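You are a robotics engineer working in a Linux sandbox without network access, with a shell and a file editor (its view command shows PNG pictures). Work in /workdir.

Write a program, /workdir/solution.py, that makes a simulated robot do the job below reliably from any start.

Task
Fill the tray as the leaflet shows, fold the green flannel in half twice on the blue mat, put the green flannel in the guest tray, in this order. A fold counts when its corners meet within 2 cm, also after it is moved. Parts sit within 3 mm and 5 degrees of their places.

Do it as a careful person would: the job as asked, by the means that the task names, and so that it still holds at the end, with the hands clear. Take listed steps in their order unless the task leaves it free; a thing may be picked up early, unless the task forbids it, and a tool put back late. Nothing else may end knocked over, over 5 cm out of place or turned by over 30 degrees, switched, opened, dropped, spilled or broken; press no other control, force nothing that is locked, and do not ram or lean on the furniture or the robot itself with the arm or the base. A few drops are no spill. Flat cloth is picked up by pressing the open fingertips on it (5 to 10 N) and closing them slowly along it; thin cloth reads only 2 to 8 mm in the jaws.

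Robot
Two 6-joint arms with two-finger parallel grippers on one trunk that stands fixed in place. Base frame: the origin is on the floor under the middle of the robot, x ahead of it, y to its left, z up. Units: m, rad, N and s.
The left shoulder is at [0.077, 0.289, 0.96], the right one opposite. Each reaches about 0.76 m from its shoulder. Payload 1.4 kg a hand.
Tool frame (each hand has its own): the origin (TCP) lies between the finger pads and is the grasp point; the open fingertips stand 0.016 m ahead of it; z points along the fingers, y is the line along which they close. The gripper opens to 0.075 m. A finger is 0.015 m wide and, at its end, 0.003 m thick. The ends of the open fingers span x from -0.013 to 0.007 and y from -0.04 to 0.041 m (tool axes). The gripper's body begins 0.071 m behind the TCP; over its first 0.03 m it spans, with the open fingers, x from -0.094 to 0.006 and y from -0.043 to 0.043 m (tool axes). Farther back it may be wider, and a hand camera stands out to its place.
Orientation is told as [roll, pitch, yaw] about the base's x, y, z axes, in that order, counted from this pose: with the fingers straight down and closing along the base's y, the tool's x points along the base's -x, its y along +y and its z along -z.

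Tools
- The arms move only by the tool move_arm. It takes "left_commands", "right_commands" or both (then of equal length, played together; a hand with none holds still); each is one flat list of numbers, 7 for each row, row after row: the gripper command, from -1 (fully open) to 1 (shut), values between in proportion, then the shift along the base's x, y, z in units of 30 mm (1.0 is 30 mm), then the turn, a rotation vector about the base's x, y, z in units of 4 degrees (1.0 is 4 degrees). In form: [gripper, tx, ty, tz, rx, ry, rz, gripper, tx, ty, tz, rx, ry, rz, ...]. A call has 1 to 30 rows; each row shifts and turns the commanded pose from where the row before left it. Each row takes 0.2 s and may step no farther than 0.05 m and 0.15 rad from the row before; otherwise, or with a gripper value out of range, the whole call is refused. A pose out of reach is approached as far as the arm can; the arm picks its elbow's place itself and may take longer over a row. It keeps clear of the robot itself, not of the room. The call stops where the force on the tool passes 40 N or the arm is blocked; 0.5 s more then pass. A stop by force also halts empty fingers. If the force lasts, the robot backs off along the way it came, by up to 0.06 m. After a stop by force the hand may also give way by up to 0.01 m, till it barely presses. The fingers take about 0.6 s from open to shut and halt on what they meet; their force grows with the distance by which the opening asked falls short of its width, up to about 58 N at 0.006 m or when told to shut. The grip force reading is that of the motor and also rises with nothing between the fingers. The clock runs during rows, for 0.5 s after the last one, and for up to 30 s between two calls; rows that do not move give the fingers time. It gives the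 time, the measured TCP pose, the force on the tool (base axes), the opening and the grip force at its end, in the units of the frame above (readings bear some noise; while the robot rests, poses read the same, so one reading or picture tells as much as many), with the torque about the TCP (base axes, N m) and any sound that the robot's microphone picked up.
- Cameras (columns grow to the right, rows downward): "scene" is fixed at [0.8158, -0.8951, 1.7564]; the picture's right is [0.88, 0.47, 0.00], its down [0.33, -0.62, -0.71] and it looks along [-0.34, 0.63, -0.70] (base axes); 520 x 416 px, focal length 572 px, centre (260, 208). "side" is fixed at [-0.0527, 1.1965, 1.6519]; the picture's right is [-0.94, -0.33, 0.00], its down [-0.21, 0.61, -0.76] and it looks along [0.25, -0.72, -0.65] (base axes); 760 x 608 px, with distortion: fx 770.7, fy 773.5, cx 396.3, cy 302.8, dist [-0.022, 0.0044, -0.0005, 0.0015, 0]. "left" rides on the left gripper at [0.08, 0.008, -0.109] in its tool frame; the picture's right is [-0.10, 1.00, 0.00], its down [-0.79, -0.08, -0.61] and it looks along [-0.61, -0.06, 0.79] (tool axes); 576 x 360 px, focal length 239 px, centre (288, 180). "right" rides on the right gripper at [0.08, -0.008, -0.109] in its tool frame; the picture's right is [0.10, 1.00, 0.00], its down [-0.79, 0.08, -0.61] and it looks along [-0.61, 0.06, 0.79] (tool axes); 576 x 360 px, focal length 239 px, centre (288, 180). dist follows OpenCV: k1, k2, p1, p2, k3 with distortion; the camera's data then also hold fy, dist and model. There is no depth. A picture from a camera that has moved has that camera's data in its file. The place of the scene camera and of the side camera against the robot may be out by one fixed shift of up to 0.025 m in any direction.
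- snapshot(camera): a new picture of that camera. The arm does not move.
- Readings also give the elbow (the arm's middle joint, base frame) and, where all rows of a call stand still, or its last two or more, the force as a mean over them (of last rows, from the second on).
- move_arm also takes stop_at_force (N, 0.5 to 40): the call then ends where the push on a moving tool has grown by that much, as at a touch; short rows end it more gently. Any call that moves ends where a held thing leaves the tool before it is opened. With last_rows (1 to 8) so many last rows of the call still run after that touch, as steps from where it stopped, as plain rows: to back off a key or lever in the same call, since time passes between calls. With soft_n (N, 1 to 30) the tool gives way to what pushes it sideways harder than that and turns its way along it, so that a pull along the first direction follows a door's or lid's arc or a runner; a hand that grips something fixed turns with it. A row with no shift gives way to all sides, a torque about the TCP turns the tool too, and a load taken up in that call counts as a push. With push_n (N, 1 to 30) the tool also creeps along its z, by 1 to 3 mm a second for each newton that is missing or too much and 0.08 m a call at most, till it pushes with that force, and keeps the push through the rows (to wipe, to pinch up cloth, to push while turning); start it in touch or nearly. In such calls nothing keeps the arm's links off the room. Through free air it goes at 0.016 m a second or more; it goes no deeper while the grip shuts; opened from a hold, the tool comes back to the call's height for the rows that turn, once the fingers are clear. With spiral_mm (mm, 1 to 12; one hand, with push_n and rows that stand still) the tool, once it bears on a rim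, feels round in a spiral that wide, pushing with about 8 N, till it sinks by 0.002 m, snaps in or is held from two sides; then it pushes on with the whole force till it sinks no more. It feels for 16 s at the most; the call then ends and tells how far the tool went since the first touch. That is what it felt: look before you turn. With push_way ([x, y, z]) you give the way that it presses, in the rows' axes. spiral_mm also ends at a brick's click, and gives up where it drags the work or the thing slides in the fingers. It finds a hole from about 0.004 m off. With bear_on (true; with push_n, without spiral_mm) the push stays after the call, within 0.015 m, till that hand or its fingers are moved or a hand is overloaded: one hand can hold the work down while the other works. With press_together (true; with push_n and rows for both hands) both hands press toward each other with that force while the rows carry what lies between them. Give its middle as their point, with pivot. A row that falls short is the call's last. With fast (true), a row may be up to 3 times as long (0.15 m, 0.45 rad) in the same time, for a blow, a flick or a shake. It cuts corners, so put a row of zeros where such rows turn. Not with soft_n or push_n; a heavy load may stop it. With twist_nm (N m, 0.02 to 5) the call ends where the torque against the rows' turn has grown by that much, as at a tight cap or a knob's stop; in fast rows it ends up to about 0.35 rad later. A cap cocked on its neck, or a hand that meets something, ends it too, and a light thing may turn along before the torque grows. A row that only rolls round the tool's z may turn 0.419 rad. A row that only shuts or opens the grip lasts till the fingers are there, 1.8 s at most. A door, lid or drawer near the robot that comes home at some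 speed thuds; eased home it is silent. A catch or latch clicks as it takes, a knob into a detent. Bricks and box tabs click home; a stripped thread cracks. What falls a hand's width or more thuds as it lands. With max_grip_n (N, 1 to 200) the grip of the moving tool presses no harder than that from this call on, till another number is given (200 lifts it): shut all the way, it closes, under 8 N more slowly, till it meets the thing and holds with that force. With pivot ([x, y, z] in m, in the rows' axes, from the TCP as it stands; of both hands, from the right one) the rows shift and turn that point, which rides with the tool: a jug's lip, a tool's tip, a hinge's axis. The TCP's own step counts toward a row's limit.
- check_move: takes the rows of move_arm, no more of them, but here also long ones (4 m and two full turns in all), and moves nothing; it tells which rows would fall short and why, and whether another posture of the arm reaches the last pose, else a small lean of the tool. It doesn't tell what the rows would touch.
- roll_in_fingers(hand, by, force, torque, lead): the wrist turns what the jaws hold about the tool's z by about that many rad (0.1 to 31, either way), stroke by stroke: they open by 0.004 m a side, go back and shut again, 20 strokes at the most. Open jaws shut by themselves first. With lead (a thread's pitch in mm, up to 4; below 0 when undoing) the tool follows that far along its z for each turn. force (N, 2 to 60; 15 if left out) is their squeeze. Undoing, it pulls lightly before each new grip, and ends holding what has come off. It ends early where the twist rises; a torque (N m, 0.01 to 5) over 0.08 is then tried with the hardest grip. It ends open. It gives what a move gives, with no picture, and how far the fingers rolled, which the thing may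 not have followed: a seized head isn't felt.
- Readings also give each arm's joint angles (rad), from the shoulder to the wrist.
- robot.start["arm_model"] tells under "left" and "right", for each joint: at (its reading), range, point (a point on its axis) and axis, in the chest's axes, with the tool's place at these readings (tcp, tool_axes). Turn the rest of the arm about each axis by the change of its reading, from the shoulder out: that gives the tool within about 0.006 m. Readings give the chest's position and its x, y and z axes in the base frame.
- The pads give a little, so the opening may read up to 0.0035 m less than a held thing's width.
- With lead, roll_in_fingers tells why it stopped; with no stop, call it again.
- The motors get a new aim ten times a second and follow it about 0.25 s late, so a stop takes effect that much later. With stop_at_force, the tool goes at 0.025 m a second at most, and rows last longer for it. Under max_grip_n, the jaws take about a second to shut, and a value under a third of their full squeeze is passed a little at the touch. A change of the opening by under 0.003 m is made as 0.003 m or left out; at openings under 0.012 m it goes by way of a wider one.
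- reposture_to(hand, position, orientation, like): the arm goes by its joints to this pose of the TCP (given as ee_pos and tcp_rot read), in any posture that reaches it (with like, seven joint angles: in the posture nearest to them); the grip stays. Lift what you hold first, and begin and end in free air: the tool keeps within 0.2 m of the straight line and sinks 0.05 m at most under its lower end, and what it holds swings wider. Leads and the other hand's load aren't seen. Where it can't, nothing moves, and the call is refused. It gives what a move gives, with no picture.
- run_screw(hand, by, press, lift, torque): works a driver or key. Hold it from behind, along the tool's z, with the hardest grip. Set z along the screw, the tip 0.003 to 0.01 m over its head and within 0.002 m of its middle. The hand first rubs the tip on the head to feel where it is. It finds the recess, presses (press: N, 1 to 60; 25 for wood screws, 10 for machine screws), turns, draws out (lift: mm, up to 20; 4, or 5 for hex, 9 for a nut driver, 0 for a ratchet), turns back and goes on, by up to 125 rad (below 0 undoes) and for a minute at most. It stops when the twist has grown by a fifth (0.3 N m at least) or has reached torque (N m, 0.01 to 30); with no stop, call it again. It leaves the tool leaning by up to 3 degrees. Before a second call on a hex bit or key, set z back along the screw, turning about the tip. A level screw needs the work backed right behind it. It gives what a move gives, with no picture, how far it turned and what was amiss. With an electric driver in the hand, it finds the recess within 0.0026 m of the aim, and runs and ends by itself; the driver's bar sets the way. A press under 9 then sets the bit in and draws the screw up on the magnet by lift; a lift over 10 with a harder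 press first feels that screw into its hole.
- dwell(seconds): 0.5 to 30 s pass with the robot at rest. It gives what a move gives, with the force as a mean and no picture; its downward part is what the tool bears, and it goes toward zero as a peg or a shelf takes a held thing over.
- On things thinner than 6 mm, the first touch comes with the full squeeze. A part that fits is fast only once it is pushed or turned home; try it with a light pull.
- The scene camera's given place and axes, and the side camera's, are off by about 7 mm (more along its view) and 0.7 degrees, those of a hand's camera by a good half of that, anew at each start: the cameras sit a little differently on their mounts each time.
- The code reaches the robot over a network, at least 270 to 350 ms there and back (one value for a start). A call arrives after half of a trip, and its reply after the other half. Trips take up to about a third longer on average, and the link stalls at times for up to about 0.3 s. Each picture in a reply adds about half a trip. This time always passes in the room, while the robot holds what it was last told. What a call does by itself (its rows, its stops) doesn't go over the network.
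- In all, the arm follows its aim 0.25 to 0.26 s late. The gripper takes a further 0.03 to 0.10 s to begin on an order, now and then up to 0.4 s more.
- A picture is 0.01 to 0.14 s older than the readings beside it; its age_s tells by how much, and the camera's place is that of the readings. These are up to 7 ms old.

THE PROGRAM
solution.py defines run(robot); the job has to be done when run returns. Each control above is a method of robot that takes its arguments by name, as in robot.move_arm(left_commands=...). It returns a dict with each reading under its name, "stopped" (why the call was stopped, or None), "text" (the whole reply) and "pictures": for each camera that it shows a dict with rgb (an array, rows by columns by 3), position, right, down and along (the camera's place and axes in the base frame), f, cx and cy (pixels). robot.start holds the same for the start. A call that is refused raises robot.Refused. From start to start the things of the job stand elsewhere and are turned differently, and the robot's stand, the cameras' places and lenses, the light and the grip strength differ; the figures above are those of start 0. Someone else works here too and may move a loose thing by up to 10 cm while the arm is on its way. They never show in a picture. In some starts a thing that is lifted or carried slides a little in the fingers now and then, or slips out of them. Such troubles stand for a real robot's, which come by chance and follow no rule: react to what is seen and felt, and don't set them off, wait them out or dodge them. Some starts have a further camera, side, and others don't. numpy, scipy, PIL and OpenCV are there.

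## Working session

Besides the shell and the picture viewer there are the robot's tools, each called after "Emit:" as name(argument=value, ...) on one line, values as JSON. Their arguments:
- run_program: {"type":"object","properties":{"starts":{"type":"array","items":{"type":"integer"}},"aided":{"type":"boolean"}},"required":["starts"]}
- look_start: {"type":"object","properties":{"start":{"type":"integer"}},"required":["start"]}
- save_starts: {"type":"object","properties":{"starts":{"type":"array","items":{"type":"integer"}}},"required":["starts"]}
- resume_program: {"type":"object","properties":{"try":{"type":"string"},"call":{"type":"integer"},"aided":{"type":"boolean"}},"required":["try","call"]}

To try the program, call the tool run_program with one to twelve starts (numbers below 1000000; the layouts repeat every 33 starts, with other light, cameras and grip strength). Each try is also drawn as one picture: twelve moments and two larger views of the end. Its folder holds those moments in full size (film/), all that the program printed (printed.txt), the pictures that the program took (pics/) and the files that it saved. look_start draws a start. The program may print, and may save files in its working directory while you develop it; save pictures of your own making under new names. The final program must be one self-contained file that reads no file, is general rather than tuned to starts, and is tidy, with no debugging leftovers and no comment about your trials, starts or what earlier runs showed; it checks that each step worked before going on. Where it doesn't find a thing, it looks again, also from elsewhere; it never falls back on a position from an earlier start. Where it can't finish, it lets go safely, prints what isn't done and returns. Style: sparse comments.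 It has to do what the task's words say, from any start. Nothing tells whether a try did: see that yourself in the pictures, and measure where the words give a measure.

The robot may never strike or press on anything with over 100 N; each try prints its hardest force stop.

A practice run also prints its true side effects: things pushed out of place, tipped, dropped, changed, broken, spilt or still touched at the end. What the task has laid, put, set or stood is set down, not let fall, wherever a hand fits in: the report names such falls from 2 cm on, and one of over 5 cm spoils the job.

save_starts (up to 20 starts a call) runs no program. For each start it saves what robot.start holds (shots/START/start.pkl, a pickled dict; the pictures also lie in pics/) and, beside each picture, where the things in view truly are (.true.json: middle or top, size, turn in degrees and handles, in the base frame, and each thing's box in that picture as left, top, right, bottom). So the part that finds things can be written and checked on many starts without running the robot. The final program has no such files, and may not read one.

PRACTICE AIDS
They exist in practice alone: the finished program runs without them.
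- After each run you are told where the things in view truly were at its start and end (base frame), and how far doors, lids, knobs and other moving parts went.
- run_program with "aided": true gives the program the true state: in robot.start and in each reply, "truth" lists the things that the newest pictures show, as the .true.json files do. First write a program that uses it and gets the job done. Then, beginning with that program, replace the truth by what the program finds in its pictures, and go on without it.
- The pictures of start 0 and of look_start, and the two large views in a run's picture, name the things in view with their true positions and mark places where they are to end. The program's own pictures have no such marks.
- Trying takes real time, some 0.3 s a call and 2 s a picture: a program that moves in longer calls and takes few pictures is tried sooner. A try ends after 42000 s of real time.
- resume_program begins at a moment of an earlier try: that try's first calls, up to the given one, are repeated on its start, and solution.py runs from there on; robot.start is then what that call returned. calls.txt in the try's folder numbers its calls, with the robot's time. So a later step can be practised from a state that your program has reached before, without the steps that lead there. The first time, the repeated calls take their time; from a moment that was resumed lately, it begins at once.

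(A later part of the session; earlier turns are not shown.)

Emit:
run_program(starts=[0,2,5,6,8,9,10,11,15,20,27,31], aided=true)

```text
start 0: the program ran to its end; ended at 860 s after 334 calls; force stops 0; side effects: none; picture: runs/042_start0/film.png
truly, at the start (base frame, m): green mini bottle middle [0.665, -0.061, 0.781], turned 22.0 degrees; orange mini bottle middle [0.614, -0.189, 0.781], turned -105.0 degrees; pink mini bottle middle [0.569, -0.277, 0.781], turned 121.0 degrees; mini toothpaste middle [0.668, -0.148, 0.782], turned 118.0 degrees; teal dish middle [0.326, -0.172, 0.749], turned -90.0 degrees; lilac soap middle [0.413, -0.186, 0.751], turned -32.0 degrees; china pot middle [0.439, -0.294, 0.762], turned -32.0 degrees; red votive candle middle [0.5, -0.188, 0.754], turned 49.0 degrees; bamboo lid middle [0.354, -0.287, 0.753], turned 105.0 degrees; green flannel middle [0.51, 0.286, 0.764], its own corners [[0.596, 0.283, 0.748], [0.507, 0.253, 0.743], [0.554, 0.227, 0.76], [0.446, 0.427, 0.744]], 22% lying open; blue mat top [0.48, 0.425, 0.74], turned 90.0 degrees; guest tray top [0.398, 0.0, 0.748], turned -90.0 degrees; guest tray middle [0.455, 0.0, 0.754], turned -90.0 degrees
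truly, at the end (base frame, m): green mini bottle middle [0.665, -0.061, 0.781], turned 22.0 degrees; orange mini bottle middle [0.614, -0.189, 0.781], turned -105.0 degrees; pink mini bottle middle [0.569, -0.277, 0.781], turned 121.0 degrees; mini toothpaste middle [0.668, -0.148, 0.782], turned 118.0 degrees; teal dish middle [0.326, -0.172, 0.749], turned -90.0 degrees; lilac soap middle [0.413, -0.186, 0.751], turned -32.0 degrees; china pot middle [0.439, -0.294, 0.762], turned -32.0 degrees; red votive candle middle [0.5, -0.188, 0.754], turned 49.0 degrees; bamboo lid middle [0.354, -0.287, 0.753], turned 105.0 degrees; green flannel middle [0.481, 0.366, 0.75], its own corners [[0.548, 0.149, 0.751], [0.398, 0.362, 0.743], [0.535, 0.585, 0.751], [0.444, 0.362, 0.743]], 49% lying open; blue mat top [0.48, 0.425, 0.74], turned 90.0 degrees; guest tray top [0.398, 0.0, 0.748], turned -90.0 degrees; folded pink t-shirt middle [0.446, 0.811, 0.79], turned -90.0 degrees; folded cream t-shirt middle [0.449, 0.804, 0.77], turned -89.0 degrees

start 2: the program ran to its end; ended at 973 s after 365 calls; force stops 0; side effects: none; picture: runs/042_start2/film.png
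truly, at the start (base frame, m): green mini bottle middle [0.484, -0.312, 0.781], turned 25.0 degrees; orange mini bottle middle [0.557, -0.269, 0.781], turned 180.0 degrees; pink mini bottle middle [0.586, -0.36, 0.781], turned -149.0 degrees; mini toothpaste middle [0.378, -0.36, 0.782], turned -60.0 degrees; teal dish middle [0.289, -0.229, 0.749], turned -91.0 degrees; lilac soap middle [0.36, -0.208, 0.751], turned -96.0 degrees; china pot middle [0.312, -0.322, 0.762], turned 76.0 degrees; red votive candle middle [0.61, -0.131, 0.754], turned -76.0 degrees; bamboo lid middle [0.473, -0.238, 0.753], turned 68.0 degrees; green flannel middle [0.465, 0.23, 0.764], its own corners [[0.541, 0.268, 0.754], [0.481, 0.2, 0.744], [0.532, 0.205, 0.761], [0.343, 0.319, 0.743]], 23% lying open; blue mat top [0.43, 0.375, 0.74], turned 90.0 degrees; guest tray top [0.348, -0.05, 0.748], turned -90.0 degrees; guest tray middle [0.405, -0.05, 0.754], turned -90.0 degrees
truly, at the end (base frame, m): green mini bottle middle [0.484, -0.312, 0.781], turned 25.0 degrees; orange mini bottle middle [0.557, -0.269, 0.781], turned 180.0 degrees; pink mini bottle middle [0.586, -0.36, 0.781], turned -149.0 degrees; mini toothpaste middle [0.378, -0.36, 0.782], turned -60.0 degrees; teal dish middle [0.289, -0.229, 0.749], turned -91.0 degrees; lilac soap middle [0.36, -0.208, 0.751], turned -96.0 degrees; china pot middle [0.312, -0.322, 0.762], turned 76.0 degrees; red votive candle middle [0.61, -0.131, 0.754], turned -76.0 degrees; bamboo lid middle [0.473, -0.238, 0.753], turned 68.0 degrees; green flannel middle [0.443, 0.323, 0.751], its own corners [[0.552, 0.316, 0.743], [0.4, 0.195, 0.762], [0.363, 0.199, 0.745], [0.383, 0.432, 0.743]], 50% lying open; blue mat top [0.43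, 0.375, 0.74], turned 90.0 degrees; guest tray top [0.348, -0.05, 0.748], turned -90.0 degrees; folded pink t-shirt middle [0.396, 0.761, 0.79], turned -90.0 degrees; folded cream t-shirt middle [0.399, 0.754, 0.77], turned -89.0 degrees; folded blue t-shirt middle [0.403, 0.758, 0.75], turned -91.0 degrees

start 5: the program ran to its end; ended at 926 s after 357 calls; force stops 0; side effects: none; picture: runs/042_start5/film.png
truly, at the start (base frame, m): green mini bottle middle [0.535, -0.169, 0.781], turned -31.0 degrees; orange mini bottle middle [0.682, -0.115, 0.781], turned -180.0 degrees; pink mini bottle middle [0.537, -0.244, 0.781], turned 113.0 degrees; mini toothpaste middle [0.612, -0.108, 0.782], turned 159.0 degrees; teal dish middle [0.383, -0.125, 0.749], turned 84.0 degrees; lilac soap middle [0.465, -0.142, 0.751], turned -88.0 degrees; china pot middle [0.461, -0.227, 0.762], turned -163.0 degrees; red votive candle middle [0.656, -0.214, 0.754], turned -156.0 degrees; bamboo lid middle [0.348, -0.223, 0.753], turned 81.0 degrees; green flannel middle [0.527, 0.393, 0.766], its own corners [[0.6, 0.493, 0.743], [0.539, 0.367, 0.743], [0.591, 0.388, 0.763], [0.418, 0.483, 0.743]], 26% lying open; blue mat top [0.53, 0.475, 0.74], turned 90.0 degrees; guest tray top [0.448, 0.05, 0.748], turned -90.0 degrees; guest tray middle [0.505, 0.05, 0.754], turned -90.0 degrees
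truly, at the end (base frame, m): green mini bottle middle [0.535, -0.169, 0.781], turned -31.0 degrees; orange mini bottle middle [0.682, -0.115, 0.781], turned -180.0 degrees; pink mini bottle middle [0.537, -0.244, 0.781], turned 113.0 degrees; mini toothpaste middle [0.612, -0.108, 0.782], turned 159.0 degrees; teal dish middle [0.383, -0.125, 0.749], turned 84.0 degrees; lilac soap middle [0.465, -0.142, 0.751], turned -88.0 degrees; china pot middle [0.461, -0.227, 0.762], turned -163.0 degrees; red votive candle middle [0.656, -0.214, 0.754], turned -156.0 degrees; bamboo lid middle [0.348, -0.223, 0.753], turned 81.0 degrees; green flannel middle [0.478, 0.327, 0.752], its own corners [[0.54, 0.435, 0.753], [0.47, 0.211, 0.796], [0.465, 0.207, 0.744], [0.332, 0.481, 0.744]], 54% lying open; blue mat top [0.53, 0.475, 0.74], turned 90.0 degrees; guest tray top [0.448, 0.05, 0.748], turned -90.0 degrees; folded pink t-shirt middle [0.496, 0.861, 0.79], turned -90.0 degrees; folded cream t-shirt middle [0.499, 0.854, 0.77], turned -89.0 degrees; folded blue t-shirt middle [0.503, 0.858, 0.75], turned -91.0 degrees

start 6: the program ran to its end; ended at 822 s after 307 calls; force stops 0; side effects: none; picture: runs/042_start6/film.png
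truly, at the start (base frame, m): green mini bottle middle [0.584, -0.289, 0.781], turned 81.0 degrees; orange mini bottle middle [0.463, -0.328, 0.781], turned -167.0 degrees; pink mini bottle middle [0.676, -0.307, 0.781], turned -47.0 degrees; mini toothpaste middle [0.614, -0.229, 0.782], turned 120.0 degrees; teal dish middle [0.321, -0.23, 0.749], turned -81.0 degrees; lilac soap middle [0.412, -0.238, 0.751], turned -70.0 degrees; china pot middle [0.397, -0.338, 0.762], turned 24.0 degrees; red votive candle middle [0.525, -0.236, 0.754], turned 26.0 degrees; bamboo lid middle [0.319, -0.365, 0.753], turned 104.0 degrees; green flannel middle [0.557, 0.279, 0.763], its own corners [[0.635, 0.363, 0.745], [0.57, 0.247, 0.744], [0.623, 0.244, 0.748], [0.446, 0.385, 0.743]], 24% lying open; blue mat top [0.48, 0.375, 0.74], turned 90.0 degrees; guest tray top [0.398, -0.05, 0.748], turned -90.0 degrees; guest tray middle [0.455, -0.05, 0.754], turned -90.0 degrees
truly, at the end (base frame, m): green mini bottle middle [0.584, -0.289, 0.781], turned 81.0 degrees; orange mini bottle middle [0.463, -0.328, 0.781], turned -167.0 degrees; pink mini bottle middle [0.676, -0.307, 0.781], turned -47.0 degrees; mini toothpaste middle [0.614, -0.229, 0.782], turned 120.0 degrees; teal dish middle [0.321, -0.23, 0.749], turned -81.0 degrees; lilac soap middle [0.412, -0.238, 0.751], turned -70.0 degrees; china pot middle [0.397, -0.338, 0.762], turned 24.0 degrees; red votive candle middle [0.525, -0.236, 0.754], turned 26.0 degrees; bamboo lid middle [0.319, -0.365, 0.753], turned 104.0 degrees; green flannel middle [0.525, 0.308, 0.754], its own corners [[0.562, 0.234, 0.743], [0.595, 0.42, 0.755], [0.579, 0.341, 0.743], [0.589, 0.131, 0.743]], 35% lying open; blue mat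 top [0.48, 0.375, 0.74], turned 90.0 degrees; guest tray top [0.398, -0.05, 0.748], turned -90.0 degrees; folded pink t-shirt middle [0.446, 0.761, 0.79], turned -90.0 degrees; folded cream t-shirt middle [0.449, 0.754, 0.77], turned -89.0 degrees

start 8: the program ran to its end; ended at 812 s after 271 calls; force stops 0; side effects: none; picture: runs/042_start8/film.png
truly, at the start (base frame, m): green mini bottle middle [0.576, -0.099, 0.781], turned 129.0 degrees; orange mini bottle middle [0.567, -0.234, 0.781], turned 175.0 degrees; pink mini bottle middle [0.504, -0.212, 0.781], turned -125.0 degrees; mini toothpaste middle [0.449, -0.225, 0.782], turned 65.0 degrees; teal dish middle [0.34, -0.16, 0.749], turned -84.0 degrees; lilac soap middle [0.415, -0.109, 0.751], turned -78.0 degrees; china pot middle [0.495, -0.107, 0.762], turned 149.0 degrees; red votive candle middle [0.587, -0.168, 0.754], turned -28.0 degrees; bamboo lid middle [0.38, -0.256, 0.753], turned 78.0 degrees; green flannel middle [0.451, 0.326, 0.764], its own corners [[0.553, 0.374, 0.744], [0.45, 0.294, 0.743], [0.499, 0.268, 0.744], [0.374, 0.459, 0.743]], 24% lying open; blue mat top [0.48, 0.475, 0.74], turned 90.0 degrees; guest tray top [0.398, 0.05, 0.748], turned -90.0 degrees; guest tray middle [0.455, 0.05, 0.754], turned -90.0 degrees
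truly, at the end (base frame, m): green mini bottle middle [0.576, -0.099, 0.781], turned 129.0 degrees; orange mini bottle middle [0.567, -0.234, 0.781], turned 175.0 degrees; pink mini bottle middle [0.504, -0.212, 0.781], turned -125.0 degrees; mini toothpaste middle [0.449, -0.225, 0.782], turned 65.0 degrees; teal dish middle [0.34, -0.16, 0.749], turned -84.0 degrees; lilac soap middle [0.415, -0.109, 0.751], turned -78.0 degrees; china pot middle [0.495, -0.107, 0.762], turned 149.0 degrees; red votive candle middle [0.587, -0.168, 0.754], turned -28.0 degrees; bamboo lid middle [0.38, -0.256, 0.753], turned 78.0 degrees; green flannel middle [0.401, 0.365, 0.749], its own corners [[0.271, 0.233, 0.772], [0.367, 0.291, 0.758], [0.56, 0.526, 0.755], [0.427, 0.295, 0.743]], 50% lying open; blue mat top [0.48, 0.475, 0.74], turned 90.0 degrees; guest tray top [0.398, 0.05, 0.748], turned -90.0 degrees; yellow t-shirt middle [0.783, 0.635, 0.764], its own corners (two of the hem, then the upper outer ends) [[0.757, 0.587, 0.742], [0.726, 0.653, 0.742], [0.752, 0.682, 0.741], [0.84, 0.556, 0.746]], the middle of its top edge [0.779, 0.685, 0.75], 26% lying open; folded cream t-shirt middle [0.449, 0.854, 0.77], turned -89.0 degrees; folded pink t-shirt middle [0.446, 0.861, 0.79], turned -90.0 degrees; folded blue t-shirt middle [0.453, 0.858, 0.75], turned -91.0 degrees

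start 9: the program ran to its end; ended at 992 s after 357 calls; force stops 0; side effects: none; picture: runs/042_start9/film.png
truly, at the start (base frame, m): green mini bottle middle [0.587, -0.152, 0.781], turned 86.0 degrees; orange mini bottle middle [0.507, -0.269, 0.781], turned -39.0 degrees; pink mini bottle middle [0.686, -0.29, 0.781], turned 153.0 degrees; mini toothpaste middle [0.521, -0.18, 0.782], turned -87.0 degrees; teal dish middle [0.597, -0.236, 0.749], turned 178.0 degrees; lilac soap middle [0.39, -0.162, 0.751], turned -15.0 degrees; china pot middle [0.37, -0.289, 0.762], turned -177.0 degrees; red votive candle middle [0.446, -0.256, 0.754], turned 76.0 degrees; bamboo lid middle [0.301, -0.207, 0.753], turned -108.0 degrees; green flannel middle [0.425, 0.26, 0.763], its own corners [[0.536, 0.303, 0.745], [0.425, 0.225, 0.743], [0.467, 0.199, 0.762], [0.366, 0.398, 0.743]], 24% lying open; blue mat top [0.43, 0.425, 0.74], turned 90.0 degrees; guest tray top [0.348, 0.0, 0.748], turned -90.0 degrees; guest tray middle [0.405, 0.0, 0.754], turned -90.0 degrees
truly, at the end (base frame, m): green mini bottle middle [0.587, -0.152, 0.781], turned 86.0 degrees; orange mini bottle middle [0.507, -0.269, 0.781], turned -39.0 degrees; pink mini bottle middle [0.686, -0.29, 0.781], turned 153.0 degrees; mini toothpaste middle [0.521, -0.18, 0.782], turned -87.0 degrees; teal dish middle [0.597, -0.236, 0.749], turned 178.0 degrees; lilac soap middle [0.39, -0.162, 0.751], turned -15.0 degrees; china pot middle [0.37, -0.289, 0.762], turned -177.0 degrees; red votive candle middle [0.446, -0.256, 0.754], turned 76.0 degrees; bamboo lid middle [0.301, -0.207, 0.753], turned -108.0 degrees; green flannel middle [0.478, 0.352, 0.754],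 its own corners [[0.413, 0.208, 0.743], [0.573, 0.406, 0.743], [0.568, 0.484, 0.743], [0.507, 0.26, 0.743]], 31% lying open; blue mat top [0.43, 0.425, 0.74], turned 90.0 degrees; guest tray top [0.348, 0.0, 0.748], turned -90.0 degrees; yellow t-shirt middle [0.733, 0.585, 0.764], its own corners (two of the hem, then the upper outer ends) [[0.707, 0.537, 0.742], [0.676, 0.603, 0.742], [0.702, 0.632, 0.741], [0.79, 0.506, 0.746]], the middle of its top edge [0.729, 0.635, 0.75], 26% lying open; folded cream t-shirt middle [0.399, 0.804, 0.77], turned -89.0 degrees; folded pink t-shirt middle [0.396, 0.811, 0.79], turned -90.0 degrees; folded blue t-shirt middle [0.403, 0.808, 0.75], turned -91.0 degrees

start 10: the program ran to its end; ended at 769 s after 280 calls; force stops 0; side effects: none; picture: runs/042_start10/film.png
truly, at the start (base frame, m): green mini bottle middle [0.602, -0.314, 0.781], turned -179.0 degrees; orange mini bottle middle [0.532, -0.281, 0.781], turned 100.0 degrees; pink mini bottle middle [0.293, -0.266, 0.781], turned -176.0 degrees; mini toothpaste middle [0.406, -0.165, 0.782], turned 78.0 degrees; teal dish middle [0.247, -0.172, 0.749], turned -66.0 degrees; lilac soap middle [0.341, -0.172, 0.751], turned -158.0 degrees; china pot middle [0.466, -0.261, 0.762], turned -29.0 degrees; red votive candle middle [0.522, -0.183, 0.754], turned 86.0 degrees; bamboo lid middle [0.228, -0.276, 0.753], turned -104.0 degrees; green flannel middle [0.469, 0.302, 0.764], its own corners [[0.552, 0.327, 0.744], [0.474, 0.277, 0.743], [0.534, 0.274, 0.76], [0.374, 0.419, 0.745]], 21% lying open; blue mat top [0.43, 0.425, 0.74], turned 90.0 degrees; guest tray top [0.348, 0.0, 0.748], turned -90.0 degrees; guest tray middle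 [0.405, 0.0, 0.754], turned -90.0 degrees
truly, at the end (base frame, m): green mini bottle middle [0.602, -0.314, 0.781], turned -179.0 degrees; orange mini bottle middle [0.532, -0.281, 0.781], turned 100.0 degrees; pink mini bottle middle [0.293, -0.266, 0.781], turned -176.0 degrees; mini toothpaste middle [0.406, -0.165, 0.782], turned 78.0 degrees; teal dish middle [0.247, -0.172, 0.749], turned -66.0 degrees; lilac soap middle [0.341, -0.172, 0.751], turned -158.0 degrees; china pot middle [0.466, -0.261, 0.762], turned -29.0 degrees; red votive candle middle [0.522, -0.183, 0.754], turned 86.0 degrees; bamboo lid middle [0.228, -0.276, 0.753], turned -104.0 degrees; green flannel middle [0.429, 0.366, 0.748], its own corners [[0.498, 0.572, 0.745], [0.439, 0.359, 0.743], [0.467, 0.152, 0.743], [0.366, 0.369, 0.743]], 49% lying open; blue mat top [0.43, 0.425, 0.74], turned 90.0 degrees; guest tray top [0.348, 0.0, 0.748], turned -90.0 degrees; folded pink t-shirt middle [0.395, 0.811, 0.79], turned -90.0 degrees; folded cream t-shirt middle [0.399, 0.804, 0.77], turned -89.0 degrees

start 11: the program ran to its end; ended at 858 s after 325 calls; force stops 0; side effects: none; picture: runs/042_start11/film.png
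truly, at the start (base frame, m): green mini bottle middle [0.42, -0.285, 0.781], turned 129.0 degrees; orange mini bottle middle [0.567, -0.222, 0.781], turned -17.0 degrees; pink mini bottle middle [0.47, -0.154, 0.781], turned -4.0 degrees; mini toothpaste middle [0.38, -0.102, 0.782], turned 74.0 degrees; teal dish middle [0.308, -0.155, 0.749], turned 106.0 degrees; lilac soap middle [0.532, -0.117, 0.751], turned 91.0 degrees; china pot middle [0.349, -0.264, 0.762], turned -33.0 degrees; red votive candle middle [0.391, -0.173, 0.754], turned -133.0 degrees; bamboo lid middle [0.22, -0.177, 0.753], turned 40.0 degrees; green flannel middle [0.429, 0.385, 0.767], its own corners [[0.505, 0.47, 0.767], [0.441, 0.364, 0.743], [0.496, 0.391, 0.758], [0.328, 0.479, 0.743]], 22% lying open; blue mat top [0.38, 0.475, 0.74], turned 90.0 degrees; guest tray top [0.298, 0.05, 0.748], turned -90.0 degrees; guest tray middle [0.355, 0.05, 0.754], turned -90.0 degrees
truly, at the end (base frame, m): green mini bottle middle [0.42, -0.285, 0.781], turned 129.0 degrees; orange mini bottle middle [0.567, -0.222, 0.781], turned -17.0 degrees; pink mini bottle middle [0.47, -0.154, 0.781], turned -4.0 degrees; mini toothpaste middle [0.38, -0.102, 0.782], turned 74.0 degrees; teal dish middle [0.308, -0.155, 0.749], turned 106.0 degrees; lilac soap middle [0.532, -0.117, 0.751], turned 91.0 degrees; china pot middle [0.349, -0.264, 0.762], turned -33.0 degrees; red votive candle middle [0.391, -0.173, 0.754], turned -133.0 degrees; bamboo lid middle [0.22, -0.177, 0.753], turned 40.0 degrees; green flannel middle [0.47, 0.439, 0.755], its own corners [[0.445, 0.527, 0.743], [0.391, 0.316, 0.743], [0.394, 0.342, 0.746], [0.47, 0.531, 0.742]], 31% lying open; blue mat top [0.38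, 0.475, 0.74], turned 90.0 degrees; guest tray top [0.298, 0.05, 0.748], turned -90.0 degrees; yellow t-shirt middle [0.683, 0.635, 0.764], its own corners (two of the hem, then the upper outer ends) [[0.657, 0.587, 0.742], [0.626, 0.653, 0.742], [0.652, 0.682, 0.741], [0.74, 0.556, 0.746]], the middle of its top edge [0.679, 0.685, 0.75], 26% lying open; folded cream t-shirt middle [0.349, 0.854, 0.77], turned -89.0 degrees; folded pink t-shirt middle [0.346, 0.861, 0.79], turned -90.0 degrees; folded blue t-shirt middle [0.353, 0.858, 0.75], turned -91.0 degrees

start 15: the program ran to its end; ended at 772 s after 274 calls; force stops 0; side effects: none; picture: runs/042_start15/film.png
truly, at the start (base frame, m): green mini bottle middle [0.448, -0.092, 0.781], turned -130.0 degrees; orange mini bottle middle [0.381, -0.175, 0.781], turned -68.0 degrees; pink mini bottle middle [0.194, -0.051, 0.781], turned -68.0 degrees; mini toothpaste middle [0.523, -0.159, 0.782], turned -101.0 degrees; teal dish middle [0.32, -0.084, 0.749], turned 1.0 degrees; lilac soap middle [0.201, -0.198, 0.751], turned -156.0 degrees; china pot middle [0.305, -0.204, 0.762], turned 17.0 degrees; red votive candle middle [0.515, -0.053, 0.754], turned -26.0 degrees; bamboo lid middle [0.22, -0.13, 0.753], turned 7.0 degrees; green flannel middle [0.456, 0.425, 0.765], its own corners [[0.562, 0.461, 0.744], [0.457, 0.39, 0.744], [0.496, 0.349, 0.746], [0.377, 0.564, 0.745]], 24% lying open; blue mat top [0.38, 0.525, 0.74], turned 90.0 degrees; guest tray top [0.298, 0.1, 0.748], turned -90.0 degrees; guest tray middle [0.355, 0.1, 0.754], turned -90.0 degrees
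truly, at the end (base frame, m): green mini bottle middle [0.448, -0.092, 0.781], turned -130.0 degrees; orange mini bottle middle [0.381, -0.175, 0.781], turned -68.0 degrees; pink mini bottle middle [0.194, -0.051, 0.781], turned -68.0 degrees; mini toothpaste middle [0.523, -0.159, 0.782], turned -101.0 degrees; teal dish middle [0.32, -0.084, 0.749], turned 1.0 degrees; lilac soap middle [0.201, -0.198, 0.751], turned -156.0 degrees; china pot middle [0.305, -0.204, 0.762], turned 17.0 degrees; red votive candle middle [0.515, -0.053, 0.754], turned -26.0 degrees; bamboo lid middle [0.22, -0.13, 0.753], turned 7.0 degrees; green flannel middle [0.451, 0.441, 0.751], its own corners [[0.551, 0.604, 0.76], [0.411, 0.421, 0.743], [0.401, 0.247, 0.743], [0.402, 0.478, 0.743]], 41% lying open; blue mat top [0.38, 0.525, 0.74], turned 90.0 degrees; guest tray top [0.298, 0.1, 0.748], turned -90.0 degrees

start 20: the program ran to its end; ended at 818 s after 313 calls; force stops 0; side effects: none; picture: runs/042_start20/film.png
truly, at the start (base frame, m): green mini bottle middle [0.546, -0.232, 0.781], turned -146.0 degrees; orange mini bottle middle [0.448, -0.105, 0.781], turned 1.0 degrees; pink mini bottle middle [0.56, -0.054, 0.781], turned -34.0 degrees; mini toothpaste middle [0.45, -0.179, 0.782], turned 18.0 degrees; teal dish middle [0.219, -0.168, 0.749], turned -12.0 degrees; lilac soap middle [0.314, -0.117, 0.751], turned 69.0 degrees; china pot middle [0.316, -0.225, 0.762], turned -85.0 degrees; red votive candle middle [0.419, -0.247, 0.754], turned -17.0 degrees; bamboo lid middle [0.229, -0.279, 0.753], turned 143.0 degrees; green flannel middle [0.345, 0.362, 0.763], its own corners [[0.454, 0.399, 0.745], [0.342, 0.327, 0.743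], [0.39, 0.302, 0.749], [0.285, 0.502, 0.743]], 24% lying open; blue mat top [0.38, 0.475, 0.74], turned 90.0 degrees; guest tray top [0.298, 0.05, 0.748], turned -90.0 degrees; guest tray middle [0.355, 0.05, 0.754], turned -90.0 degrees
truly, at the end (base frame, m): green mini bottle middle [0.546, -0.232, 0.781], turned -146.0 degrees; orange mini bottle middle [0.448, -0.105, 0.781], turned 1.0 degrees; pink mini bottle middle [0.56, -0.054, 0.781], turned -34.0 degrees; mini toothpaste middle [0.45, -0.179, 0.782], turned 18.0 degrees; teal dish middle [0.219, -0.168, 0.749], turned -12.0 degrees; lilac soap middle [0.314, -0.117, 0.751], turned 69.0 degrees; china pot middle [0.316, -0.225, 0.762], turned -85.0 degrees; red votive candle middle [0.419, -0.247, 0.754], turned -17.0 degrees; bamboo lid middle [0.229, -0.279, 0.753], turned 143.0 degrees; green flannel middle [0.451, 0.401, 0.748], its own corners [[0.475, 0.422, 0.758], [0.432, 0.225, 0.754], [0.282, 0.308, 0.743], [0.399, 0.601, 0.748]], 68% lying open; blue mat top [0.38, 0.475, 0.74], turned 90.0 degrees; guest tray top [0.298, 0.05, 0.748], turned -90.0 degrees; folded pink t-shirt middle [0.345, 0.861, 0.79], turned -90.0 degrees; folded cream t-shirt middle [0.349, 0.854, 0.77], turned -89.0 degrees

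start 27: the program ran to its end; ended at 970 s after 358 calls; force stops 0; side effects: none; picture: runs/042_start27/film.png
truly, at the start (base frame, m): green mini bottle middle [0.369, -0.141, 0.781], turned -86.0 degrees; orange mini bottle middle [0.456, -0.22, 0.781], turned -81.0 degrees; pink mini bottle middle [0.615, -0.047, 0.781], turned -59.0 degrees; mini toothpaste middle [0.502, -0.093, 0.782], turned 25.0 degrees; teal dish middle [0.268, -0.084, 0.749], turned -86.0 degrees; lilac soap middle [0.364, -0.084, 0.751], turned 11.0 degrees; china pot middle [0.363, -0.213, 0.762], turned -14.0 degrees; red votive candle middle [0.519, -0.161, 0.754], turned 90.0 degrees; bamboo lid middle [0.247, -0.189, 0.753], turned 98.0 degrees; green flannel middle [0.411, 0.392, 0.765], its own corners [[0.489, 0.431, 0.749], [0.426, 0.362, 0.744], [0.474, 0.364, 0.762], [0.29, 0.483, 0.744]], 22% lying open; blue mat top [0.43, 0.525, 0.74], turned 90.0 degrees; guest tray top [0.348, 0.1, 0.748], turned -90.0 degrees; guest tray middle [0.405, 0.1, 0.754], turned -90.0 degrees
truly, at the end (base frame, m): green mini bottle middle [0.369, -0.141, 0.781], turned -86.0 degrees; orange mini bottle middle [0.456, -0.22, 0.781], turned -81.0 degrees; pink mini bottle middle [0.615, -0.047, 0.781], turned -59.0 degrees; mini toothpaste middle [0.502, -0.093, 0.782], turned 25.0 degrees; teal dish middle [0.268, -0.084, 0.749], turned -86.0 degrees; lilac soap middle [0.364, -0.084, 0.751], turned 11.0 degrees; china pot middle [0.363, -0.213, 0.762], turned -14.0 degrees; red votive candle middle [0.519, -0.161, 0.754], turned 90.0 degrees; bamboo lid middle [0.247, -0.189, 0.753], turned 98.0 degrees; green flannel middle [0.412, 0.409, 0.758],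 its own corners [[0.347, 0.29, 0.743], [0.48, 0.516, 0.743], [0.498, 0.404, 0.749], [0.348, 0.252, 0.753]], 31% lying open; blue mat top [0.43, 0.525, 0.74], turned 90.0 degrees; guest tray top [0.348, 0.1, 0.748], turned -90.0 degrees

start 31: the program ran to its end; ended at 757 s after 284 calls; force stops 0; side effects: none; picture: runs/042_start31/film.png
truly, at the start (base frame, m): green mini bottle middle [0.588, -0.173, 0.781], turned -10.0 degrees; orange mini bottle middle [0.545, -0.077, 0.781], turned 97.0 degrees; pink mini bottle middle [0.664, -0.101, 0.781], turned 84.0 degrees; mini toothpaste middle [0.676, 0.07, 0.782], turned 18.0 degrees; teal dish middle [0.339, -0.072, 0.749], turned -15.0 degrees; lilac soap middle [0.489, -0.175, 0.751], turned 145.0 degrees; china pot middle [0.479, -0.091, 0.762], turned -15.0 degrees; red votive candle middle [0.599, -0.119, 0.754], turned -83.0 degrees; bamboo lid middle [0.319, -0.154, 0.753], turned -102.0 degrees; green flannel middle [0.427, 0.426, 0.763], its own corners [[0.511, 0.504, 0.744], [0.443, 0.394, 0.743], [0.493, 0.394, 0.751], [0.313, 0.527, 0.743]], 24% lying open; blue mat top [0.48, 0.525, 0.74], turned 90.0 degrees; guest tray top [0.398, 0.1, 0.748], turned -90.0 degrees; guest tray middle [0.455, 0.1, 0.754], turned -90.0 degrees
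truly, at the end (base frame, m): green mini bottle middle [0.588, -0.173, 0.781], turned -10.0 degrees; orange mini bottle middle [0.545, -0.077, 0.781], turned 97.0 degrees; pink mini bottle middle [0.664, -0.101, 0.781], turned 84.0 degrees; mini toothpaste middle [0.676, 0.07, 0.782], turned 18.0 degrees; teal dish middle [0.339, -0.072, 0.749], turned -15.0 degrees; lilac soap middle [0.489, -0.175, 0.751], turned 145.0 degrees; china pot middle [0.479, -0.091, 0.762], turned -15.0 degrees; red votive candle middle [0.599, -0.119, 0.754], turned -83.0 degrees; bamboo lid middle [0.319, -0.154, 0.753], turned -102.0 degrees; green flannel middle [0.5, 0.415, 0.757], its own corners [[0.374, 0.349, 0.743], [0.486, 0.532, 0.778], [0.588, 0.418, 0.744], [0.421, 0.282, 0.744]], 33% lying open; blue mat top [0.48, 0.525, 0.74], turned 90.0 degrees; guest tray top [0.398, 0.1, 0.748], turned -90.0 degrees; yellow t-shirt middle [0.782, 0.685, 0.764], its own corners (two of the hem, then the upper outer ends) [[0.756, 0.637, 0.742], [0.725, 0.703, 0.742], [0.751, 0.733, 0.741], [0.839, 0.606, 0.746]], the middle of its top edge [0.778, 0.736, 0.75], 26% lying open; folded cream t-shirt middle [0.449, 0.904, 0.77], turned -89.0 degrees; folded pink t-shirt middle [0.445, 0.911, 0.79], turned -90.0 degrees; folded blue t-shirt middle [0.452, 0.908, 0.75], turned -91.0 degrees
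```

```bash
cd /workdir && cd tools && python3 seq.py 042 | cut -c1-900
```

```text
start0 S36 !flannel_is_not_in_the S52 p7.7 k334 R8.0 p9.0 k342 R4.7 s253 -24 p7.5 t7.7 s185 -24 p3.5 s239 -35 p3.5 s194 -47 p7.0 t4.3 s227 !hands_were_stopped_with_the S206 p6.5 k362 R6.7 s274 -54 p4.5 s193 -56 p4.7 s243 -29 p5.0 s242 !hands_were_stopped_with_the S301 p5.0 k405 R6.5 s278 -41
start10 S36 p4.3 k347 R5.0 s259 -44 p6.8 t8.7 s191 -24 p5.9 t8.3 s226 -16 p7.5 t16.7 s193 -15 !hands_were_stopped_with_the S158 p6.8 k339 R5.7 s247 -28 !flannel_is_not_in_the S203 p4.2 k303 R7.2 p7.6 !end_of_the_flannel_is S247 p3.6 k406 R4.7 s278 -40
start11 S36 p7.0 k357 R3.8 s269 -44 p5.1 s196 -65 p5.1 s250 -31 p4.2 s177 -51 p4.2 s247 !hands_were_stopped_with_the S145 p4.2 k380 !left_hand_has_no_room S171 p6.1 k346 R4.2 s260 -41 p6.4 t5.8 s266 -44 p3.8 s187 +65 S251* F1 !flannel_is_not_in_the S299 t7.7 k253 p8.6 !end_of_the_flannel_is
start15 S32 p4.8 k383 R3.7 s274 -42 p3.7 s190 +68 S83* F1 !strip_has_shifted S136 p3.4 k303 k324 R7.1 p4.4 k297 k299 R7.1 p6.8 k265 p4.8 k386 R4.1 s276 -32 p4.1 s193 -68 p4.8 s280 -36 !hands_were_stopped_with_the
start2 S36 p7.1 k366 R6.2 s270 -40 p5.0 s193 -57 p7.7 t4.3 s264 -28 p6.8 t2.5 !hands_were_stopped_with_the S140 p6.5 k321 R5.9 s230 -27 p6.2 t8.4 s200 -21 p8.4 t9.0 s187 -22 p6.5 t7.1 s202 !hands_were_stopped_with_the S258 p6.8 k313 R7.1 p7.7 k312 R3.7 s225 -39 p2.8 s285 -40 p2.8 s283 -39 p5.3 !hands_were_stopped_with_the
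start20 S36 p2.8 k364 !left_hand_has_no_room S63 t8.4 k241 p8.1 k299 k310 R2.5 s222 -24 p7.3 t6.2 s230 -26 S149 p5.6 k379 R4.5 s278 -41 p6.2 t5.0 s190 -60 !flannel_lies_out_of_reach S216 p3.6 k375 R2.5 s288 -44 p3.1 s224 -73 p7.3 s174 -42 p7.3 t3.4 s207 +59 !hands_were_stopped_with_the
start27 S32 p6.8 k372 R4.7 s274 -40 S69 p6.1 k366 k361 R3.6 s265 -38 p3.6 s194 -32 p4.0 s198 -31 p3.6 s191 !hands_were_stopped_with_the S166 p5.0 k339 R3.6 s256 -42 p3.2 s194 -31 p4.3 s220 -21 p6.8 t6.1 !hands_were_stopped_with_the S267 p6.8 k327 R6.1 s252 -32 p3.2 s198 -46 p2.2 s206 -28 p4.0 s227 -23 !flannel_lies_out_of_reach
start31 S36 p6.8 k336 k348 R5.4 s259 -34 p5.4 s182 -50 p6.5 t5.4 s239 !hands_were_stopped_with_the S122 p6.8 k310 k343 R5.1 s249 -28 S164 p4.4 k376 R3.7 s276 -41 p4.8 s195 -55 p4.8 s279 -30 p5.8 t5.8 s189 -41 p5.8 t5.4 s245 !hands_were_stopped_with_the
start5 S32 p6.9 k349 R4.6 s264 -40 p3.7 s195 -55 p5.0 s271 -29 p3.9 s185 -34 p4.2 s260 -21 !hands_were_stopped_with_the S147 p2.5 !end_of_the_flannel_is S168 p3.7 !end_of_the_flannel_is S189 p4.6 k319 k325 R4.8 s240 -27 S235 p3.2 k373 R5.3 s274 -45 p6.3 t4.3 s268 -38 p5.3 s193 -62 p5.7 t5.4 s246 -31 p2.7 s192 !hands_were_stopped_with_the
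start6 S36 p5.9 k374 k363 R7.9 p4.6 k370 R7.2 p8.1 k346 R5.9 s261 -47 p3.5 s214 -68 p5.5 s277 -44 p5.1 s193 -62 p6.6 t5.9 s250 -34 !hands_were_stopped_with_the S210 p4.2 k354 R6.5 s264 -38 !flannel_lies_out_of_reach S252 p7.8 k337 R7.2 p6.4 k314 R4.2 s225 -25
start8 S36 p2.3 k355 R5.9 s268 !flannel_is_not_in_the S67 p4.9 k345 R7.7 p6.8 k286 p4.1 k359 R2.7 s272 -42 p3.2 s197 -63 p3.4 s192 -57 p3.4 s194 -61 p3.8 s194 !hands_were_stopped_with_the S212 p4.7 k354 R6.1 s262 -31 !flannel_lies_out_of_reach S253 p4.3 k335 !end_of_the_flannel_is
start9 S36 p7.3 k357 R6.5 s259 -42 p2.7 s192 -57 p7.3 t6.0 s259 !hands_were_stopped_with_the S121 p5.5 k342 R7.5 p8.8 k293 R7.3 p5.5 k319 R7.7 p4.3 k325 R4.5 s229 -43 p5.3 s192 -55 p7.0 t6.0 s215 !hands_were_stopped_with_the S269 p6.5 k280 p6.0 k269 p7.3 k344 R7.3 p6.3 k313 R5.7 s227 -24 !flannel_is_not_in_the
```

```bash
cd /workdir && grep -h "stretched" runs/042_start*/say.txt | cut -c1-260 | head -50
```

```text
[94 235s] stretched 255 253 (-2,0,-1) [(2,0,2) (-3,-7,-3)] | T ((414,374,120),(405,526,339),(450,386,137),(402,221,350)) open 0.24 | l 1 (-7,47,4) w5.3 | r 3 (-8,-5,16) w4.7
[120 305s] stretched 190 185 (-1,1,-1) [(2,2,3) (-2,-3,-0)] | T ((378,361,306),(404,490,136),(389,369,285),(400,224,343)) open 0.19 | l 0 (-31,-51,-32) w7.5 | r 3 (-11,-3,15) w4.5
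[138 353s] stretched 238 239 (-1,-1,-3) [(-4,-3,-2) (-2,-4,-1)] | T ((327,351,137),(405,461,338),(335,316,102),(402,223,330)) open 0.21 | l 1 (-4,-4,2) w3.5 | r 3 (-10,-3,16) w4.5
[157 396s] stretched 190 194 (-1,-1,-2) [(-6,-2,-5) (2,5,3)] | T ((402,384,113),(434,486,57),(402,417,330),(395,221,315)) open 0.15 | l 2 (-2,0,-2) w3.2 | r 3 (-10,-2,16) w4.5
[183 464s] stretched 226 227 (-2,-1,-7) [(-3,-2,-2) (-4,-6,-4)] | T ((444,413,143),(384,459,296),(503,366,185),(392,222,308)) open 0.21 | l 1 (-25,8,-37) w4.0 | r 3 (-10,-2,16) w4.5
[185 471s] STOP None ['right hand out of reach, approached as far as the arm can: row 14 (row 14: the arm is stretched; short by 0.016 m and 0.017 rad)'] {'left': array([0.526, 0.447, 0.863]), 'right': array([0.478, 0.223, 0.808])}
[226 578s] stretched 277 274 (-2,0,-3) [(3,0,4) (2,3,3)] | T ((357,378,96),(415,215,314),(390,327,318),(412,492,326)) open 0.28 | l 3 (-1,-9,-10) w6.0 | r 1 (7,-12,-15) w6.5
[244 627s] stretched 191 193 (0,-1,-1) [(-6,-4,-5) (1,4,2)] | T ((408,419,336),(417,212,318),(485,182,130),(435,454,65)) open 0.16 | l 0 (-3,-0,0) w4.5 | r 1 (9,-14,-12) w6.5
[262 671s] stretched 242 243 (-0,-0,-1) [(0,1,2) (1,3,2)] | T ((490,393,174),(413,213,309),(353,288,130),(406,476,339)) open 0.23 | l 3 (-5,7,7) w4.5 | r 1 (5,-13,-17) w6.5
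[280 715s] stretched 243 242 (-0,-1,2) [(-0,0,3) (-4,-7,-2)] | T ((427,386,141),(410,212,302),(340,280,129),(405,476,340)) open 0.21 | l 3 (-5,8,7) w4.7 | r 1 (3,-14,-20) w6.0
[282 722s] STOP None ['right hand out of reach, approached as far as the arm can: row 14 (row 14: the arm is stretched; short by 0.009 m and 0.0 rad)'] {'left': array([0.526, 0.462, 0.861]), 'right': array([0.492, 0.229, 0.846])}
[321 826s] stretched 280 278 (0,-0,-1) [(3,-0,3) (-4,-4,-2)] | T ((408,217,346),(386,362,118),(415,506,339),(471,351,107)) open 0.28 | l 2 (1,2,2) w5.0 | r 0 (-6,-9,10) w5.5
[56 130s] stretched 263 259 (-1,0,-1) [(-8,-3,-7) (1,1,2)] | T ((390,512,315),(297,375,104),(368,216,328),(262,352,154)) open 0.3 | l 0 (16,29,-22) w3.9 | r 2 (-5,-8,-2) w5.0
[82 202s] stretched 190 191 (1,-0,-1) [(0,1,2) (-5,-12,-6)] | T ((436,532,141),(362,416,283),(371,215,323),(348,401,301)) open 0.21 | l 3 (-23,-14,-34) w8.4 | r 2 (-4,-9,-2) w5.0
[108 273s] stretched 229 226 (1,-1,-1) [(-4,-3,-4) (2,5,3)] | T ((364,461,247),(441,476,204),(371,215,314),(440,433,156)) open 0.22 | l 0 (-12,11,-89) w7.7 | r 2 (-4,-8,-2) w5.0
[134 348s] stretched 192 193 (0,-0,-1) [(-7,-4,-6) (3,7,5)] | T ((355,365,356),(361,435,303),(370,216,309),(314,405,256)) open 0.15 | l 1 (-10,17,-33) w15.4 | r 2 (-5,-9,-2) w5.0
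[144 385s] STOP None ['right hand out of reach, approached as far as the arm can: row 2 (row 2: the arm is stretched; short by 0.009 m and 0.017 rad)'] {'right': array([0.468, 0.223, 0.801])}
[178 474s] stretched 250 247 (-0,-0,-1) [(-6,-4,-6) (2,4,2)] | T ((366,211,331),(379,364,97),(369,470,335),(428,347,127)) open 0.26 | l 2 (-10,-1,-3) w6.5 | r 0 (-7,-13,-0) w5.5
[267 732s] stretched 280 278 (-1,-0,-2) [(-4,-2,-5) (-1,-2,0)] | T ((372,501,326),(409,351,88),(370,221,320),(344,348,116)) open 0.29 | l 0 (-3,1,-2) w3.4 | r 2 (-2,-1,-2) w4.6
[56 129s] stretched 271 269 (-2,-1,-5) [(4,2,4) (-7,-14,-6)] | T ((351,379,130),(368,264,322),(271,442,138),(367,546,335)) open 0.29 | l 3 (-7,3,-3) w6.7 | r 1 (-3,-10,-3) w3.5
[74 175s] stretched 191 196 (-0,-1,-3) [(2,0,3) (-5,-11,-4)] | T ((390,211,105),(370,262,315),(373,466,339),(352,509,58)) open 0.15 | l 2 (-4,-1,-0) w5.1 | r 1 (-2,-10,-3) w3.5
[92 217s] stretched 249 250 (-0,-1,-4) [(5,5,7) (-6,-12,-4)] | T ((325,349,112),(366,262,309),(445,440,146),(368,520,335)) open 0.2 | l 3 (-5,-3,-2) w5.1 | r 1 (-2,-10,-2) w3.5
[110 265s] stretched 190 177 (-1,2,-0) [(4,5,7) (-1,-2,-0)] | T ((365,440,330),(364,268,311),(462,360,74),(349,533,84)) open 0.13 | l 0 (-4,-14,-2) w4.2 | r 1 (-3,-10,-2) w3.5
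[128 308s] stretched 245 247 (-0,-1,-2) [(9,9,12) (-3,-6,-3)] | T ((393,471,229),(364,264,301),(369,391,78),(368,515,348)) open 0.17 | l 3 (-8,-6,12) w4.2 | r 1 (-1,-10,-2) w3.5
[130 315s] STOP None ['right hand out of reach, approached as far as the arm can: row 14 (row 14: the arm is stretched; short by 0.017 m and 0.017 rad)'] {'left': array([0.487, 0.516, 0.862]), 'right': array([0.445, 0.278, 0.831])}
[191 489s] stretched 262 260 (-1,-1,-3) [(-2,-1,0) (1,2,2)] | T ((285,355,234),(372,531,338),(326,377,147),(377,293,317)) open 0.35 | l 1 (-5,-2,2) w4.2 | r 3 (6,20,-11) w4.2
[217 560s] stretched 262 266 (-1,-0,-1) [(1,1,3) (1,2,3)] | T ((334,384,212),(348,530,309),(313,362,137),(378,293,313)) open 0.27 | l 1 (-28,-7,-28) w5.4 | r 3 (5,21,-10) w4.2
[235 605s] stretched 190 187 (-0,0,-1) [(0,1,1) (1,4,3)] | T ((402,248,37),(368,552,84),(365,446,329),(367,292,298)) open 0.11 | l 2 (-4,-12,-2) w3.8 | r 3 (-6,21,-19) w4.2
[248 642s] STOP None ['right hand out of reach, approached as far as the arm can: row 1 (row 1: the arm is stretched; short by 0.011 m and 0.017 rad)'] {}
[52 122s] stretched 280 274 (-3,0,-2) [(-0,1,1) (3,7,4)] | T ((313,407,98),(358,277,335),(448,469,139),(371,566,341)) open 0.28 | l 3 (-4,-1,6) w4.1 | r 1 (-8,-16,6) w3.4
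[70 171s] stretched 190 190 (-3,0,-3) [(-4,-1,-4) (3,7,4)] | T ((367,468,333),(361,275,326),(348,300,54),(310,557,88)) open 0.16 | l 0 (-3,-12,-1) w3.7 | r 1 (-8,-15,7) w3.4
[105 272s] STOP None ['right hand out of reach, approached as far as the arm can: row 4 (row 4: the arm is stretched; short by 0.013 m and 0.017 rad)'] {}
[223 640s] stretched 280 276 (-1,-1,-1) [(6,4,6) (4,10,5)] | T ((367,570,331),(463,400,149),(367,264,308),(298,354,190)) open 0.32 | l 0 (-9,3,-5) w3.7 | r 2 (-4,-26,-23) w4.1
[241 690s] stretched 190 193 (-0,-1,-0) [(2,1,4) (4,10,6)] | T ((364,559,78),(419,295,98),(376,261,306),(366,466,329)) open 0.18 | l 3 (-3,-15,-3) w4.1 | r 2 (3,-28,-20) w4.1
[259 732s] stretched 280 280 (-1,-0,-2) [(5,7,8) (3,10,5)] | T ((370,574,338),(384,415,112),(367,261,296),(392,480,128)) open 0.2 | l 0 (-4,6,-0) w4.4 | r 2 (-5,-28,-22) w4.1
[269 759s] STOP None ['right hand out of reach, approached as far as the arm can: row 5 (row 5: the arm is stretched; short by 0.01 m and 0.017 rad)'] {'right': array([0.401, 0.292, 0.757])}
[56 129s] stretched 272 270 (-1,0,-1) [(-6,-1,-4) (0,1,3)] | T ((357,290,104),(367,189,339),(416,367,168),(382,454,337)) open 0.24 | l 3 (6,4,-0) w6.8 | r 1 (-6,8,6) w6.2
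[74 187s] stretched 190 193 (-2,0,-1) [(-1,-1,0) (-5,-9,-5)] | T ((365,365,355),(367,186,334),(387,190,79),(378,452,68)) open 0.14 | l 0 (-8,-5,18) w5.0 | r 1 (-7,9,6) w6.2
[100 254s] stretched 263 264 (0,0,-1) [(-1,0,1) (0,1,2)] | T ((429,337,152),(370,186,326),(338,289,130),(350,435,300)) open 0.19 | l 3 (-22,-6,-34) w4.3 | r 1 (-6,9,7) w6.2
[160 418s] stretched 233 230 (0,-0,-1) [(-7,-2,-5) (-2,-2,-2)] | T ((491,333,170),(374,411,339),(496,238,183),(376,150,327)) open 0.33 | l 1 (-2,-0,1) w6.2 | r 3 (-0,-31,-5) w5.9
[186 492s] stretched 200 200 (0,-0,-0) [(2,1,1) (5,7,5)] | T ((429,381,199),(326,407,306),(483,296,193),(376,149,323)) open 0.22 | l 1 (-46,27,-31) w7.7 | r 3 (-1,-30,-4) w5.9
[213 556s] stretched 190 187 (0,-0,-0) [(1,0,2) (1,1,2)] | T ((316,381,274),(313,415,215),(405,343,233),(376,152,322)) open 0.19 | l 0 (-50,12,-55) w8.7 | r 3 (-1,-30,-4) w5.9
[240 625s] stretched 206 202 (0,-0,-1) [(-4,1,-2) (-8,-10,-6)] | T ((306,327,254),(343,382,191),(379,298,158),(374,156,322)) open 0.16 | l 0 (-65,-61,-73) w4.0 | r 3 (-1,-30,-5) w5.9
[242 632s] STOP None ['right hand out of reach, approached as far as the arm can: row 14 (row 14: the arm is stretched; short by 0.009 m and 0.0 rad)'] {'left': array([0.484, 0.373, 0.861]), 'right': array([0.471, 0.187, 0.846])}
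[300 807s] stretched 221 225 (-2,0,-2) [(6,2,6) (-2,-5,-3)] | T ((329,222,258),(364,164,339),(360,330,229),(385,392,331)) open 0.27 | l 3 (8,-9,-7) w7.4 | r 1 (-8,-12,6) w3.7
[318 860s] stretched 280 285 (-2,-0,-2) [(2,3,6) (0,1,2)] | T ((332,235,257),(364,163,333),(318,372,234),(368,496,346)) open 0.26 | l 3 (-4,35,7) w2.8 | r 1 (-8,-13,6) w3.7
[336 902s] stretched 280 283 (-2,-0,-2) [(-1,-1,1) (1,2,2)] | T ((327,242,251),(362,164,323),(313,376,239),(360,435,356)) open 0.32 | l 3 (-13,-25,23) w2.5 | r 1 (-7,-13,7) w3.7
[352 938s] STOP None ['right hand out of reach, approached as far as the arm can: row 3 (row 3: the arm is stretched; short by 0.021 m and 0.035 rad)'] {'left': array([0.362, 0.29 , 0.811]), 'right': array([0.46 , 0.173, 0.84 ])}
[101 282s] stretched 223 222 (-2,1,-1) [(-5,-2,-5) (1,3,2)] | T ((358,494,353),(350,470,201),(365,259,335),(409,303,240)) open 0.28 | l 0 (-17,0,19) w6.7 | r 2 (-5,-13,-3) w2.5
[128 348s] stretched 232 230 (1,-0,-3) [(-5,-5,-6) (-0,-3,0)] | T ((400,535,309),(337,480,219),(360,256,333),(426,441,159)) open 0.22 | l 0 (29,32,-21) w5.9 | r 2 (7,-17,-4) w2.5
```

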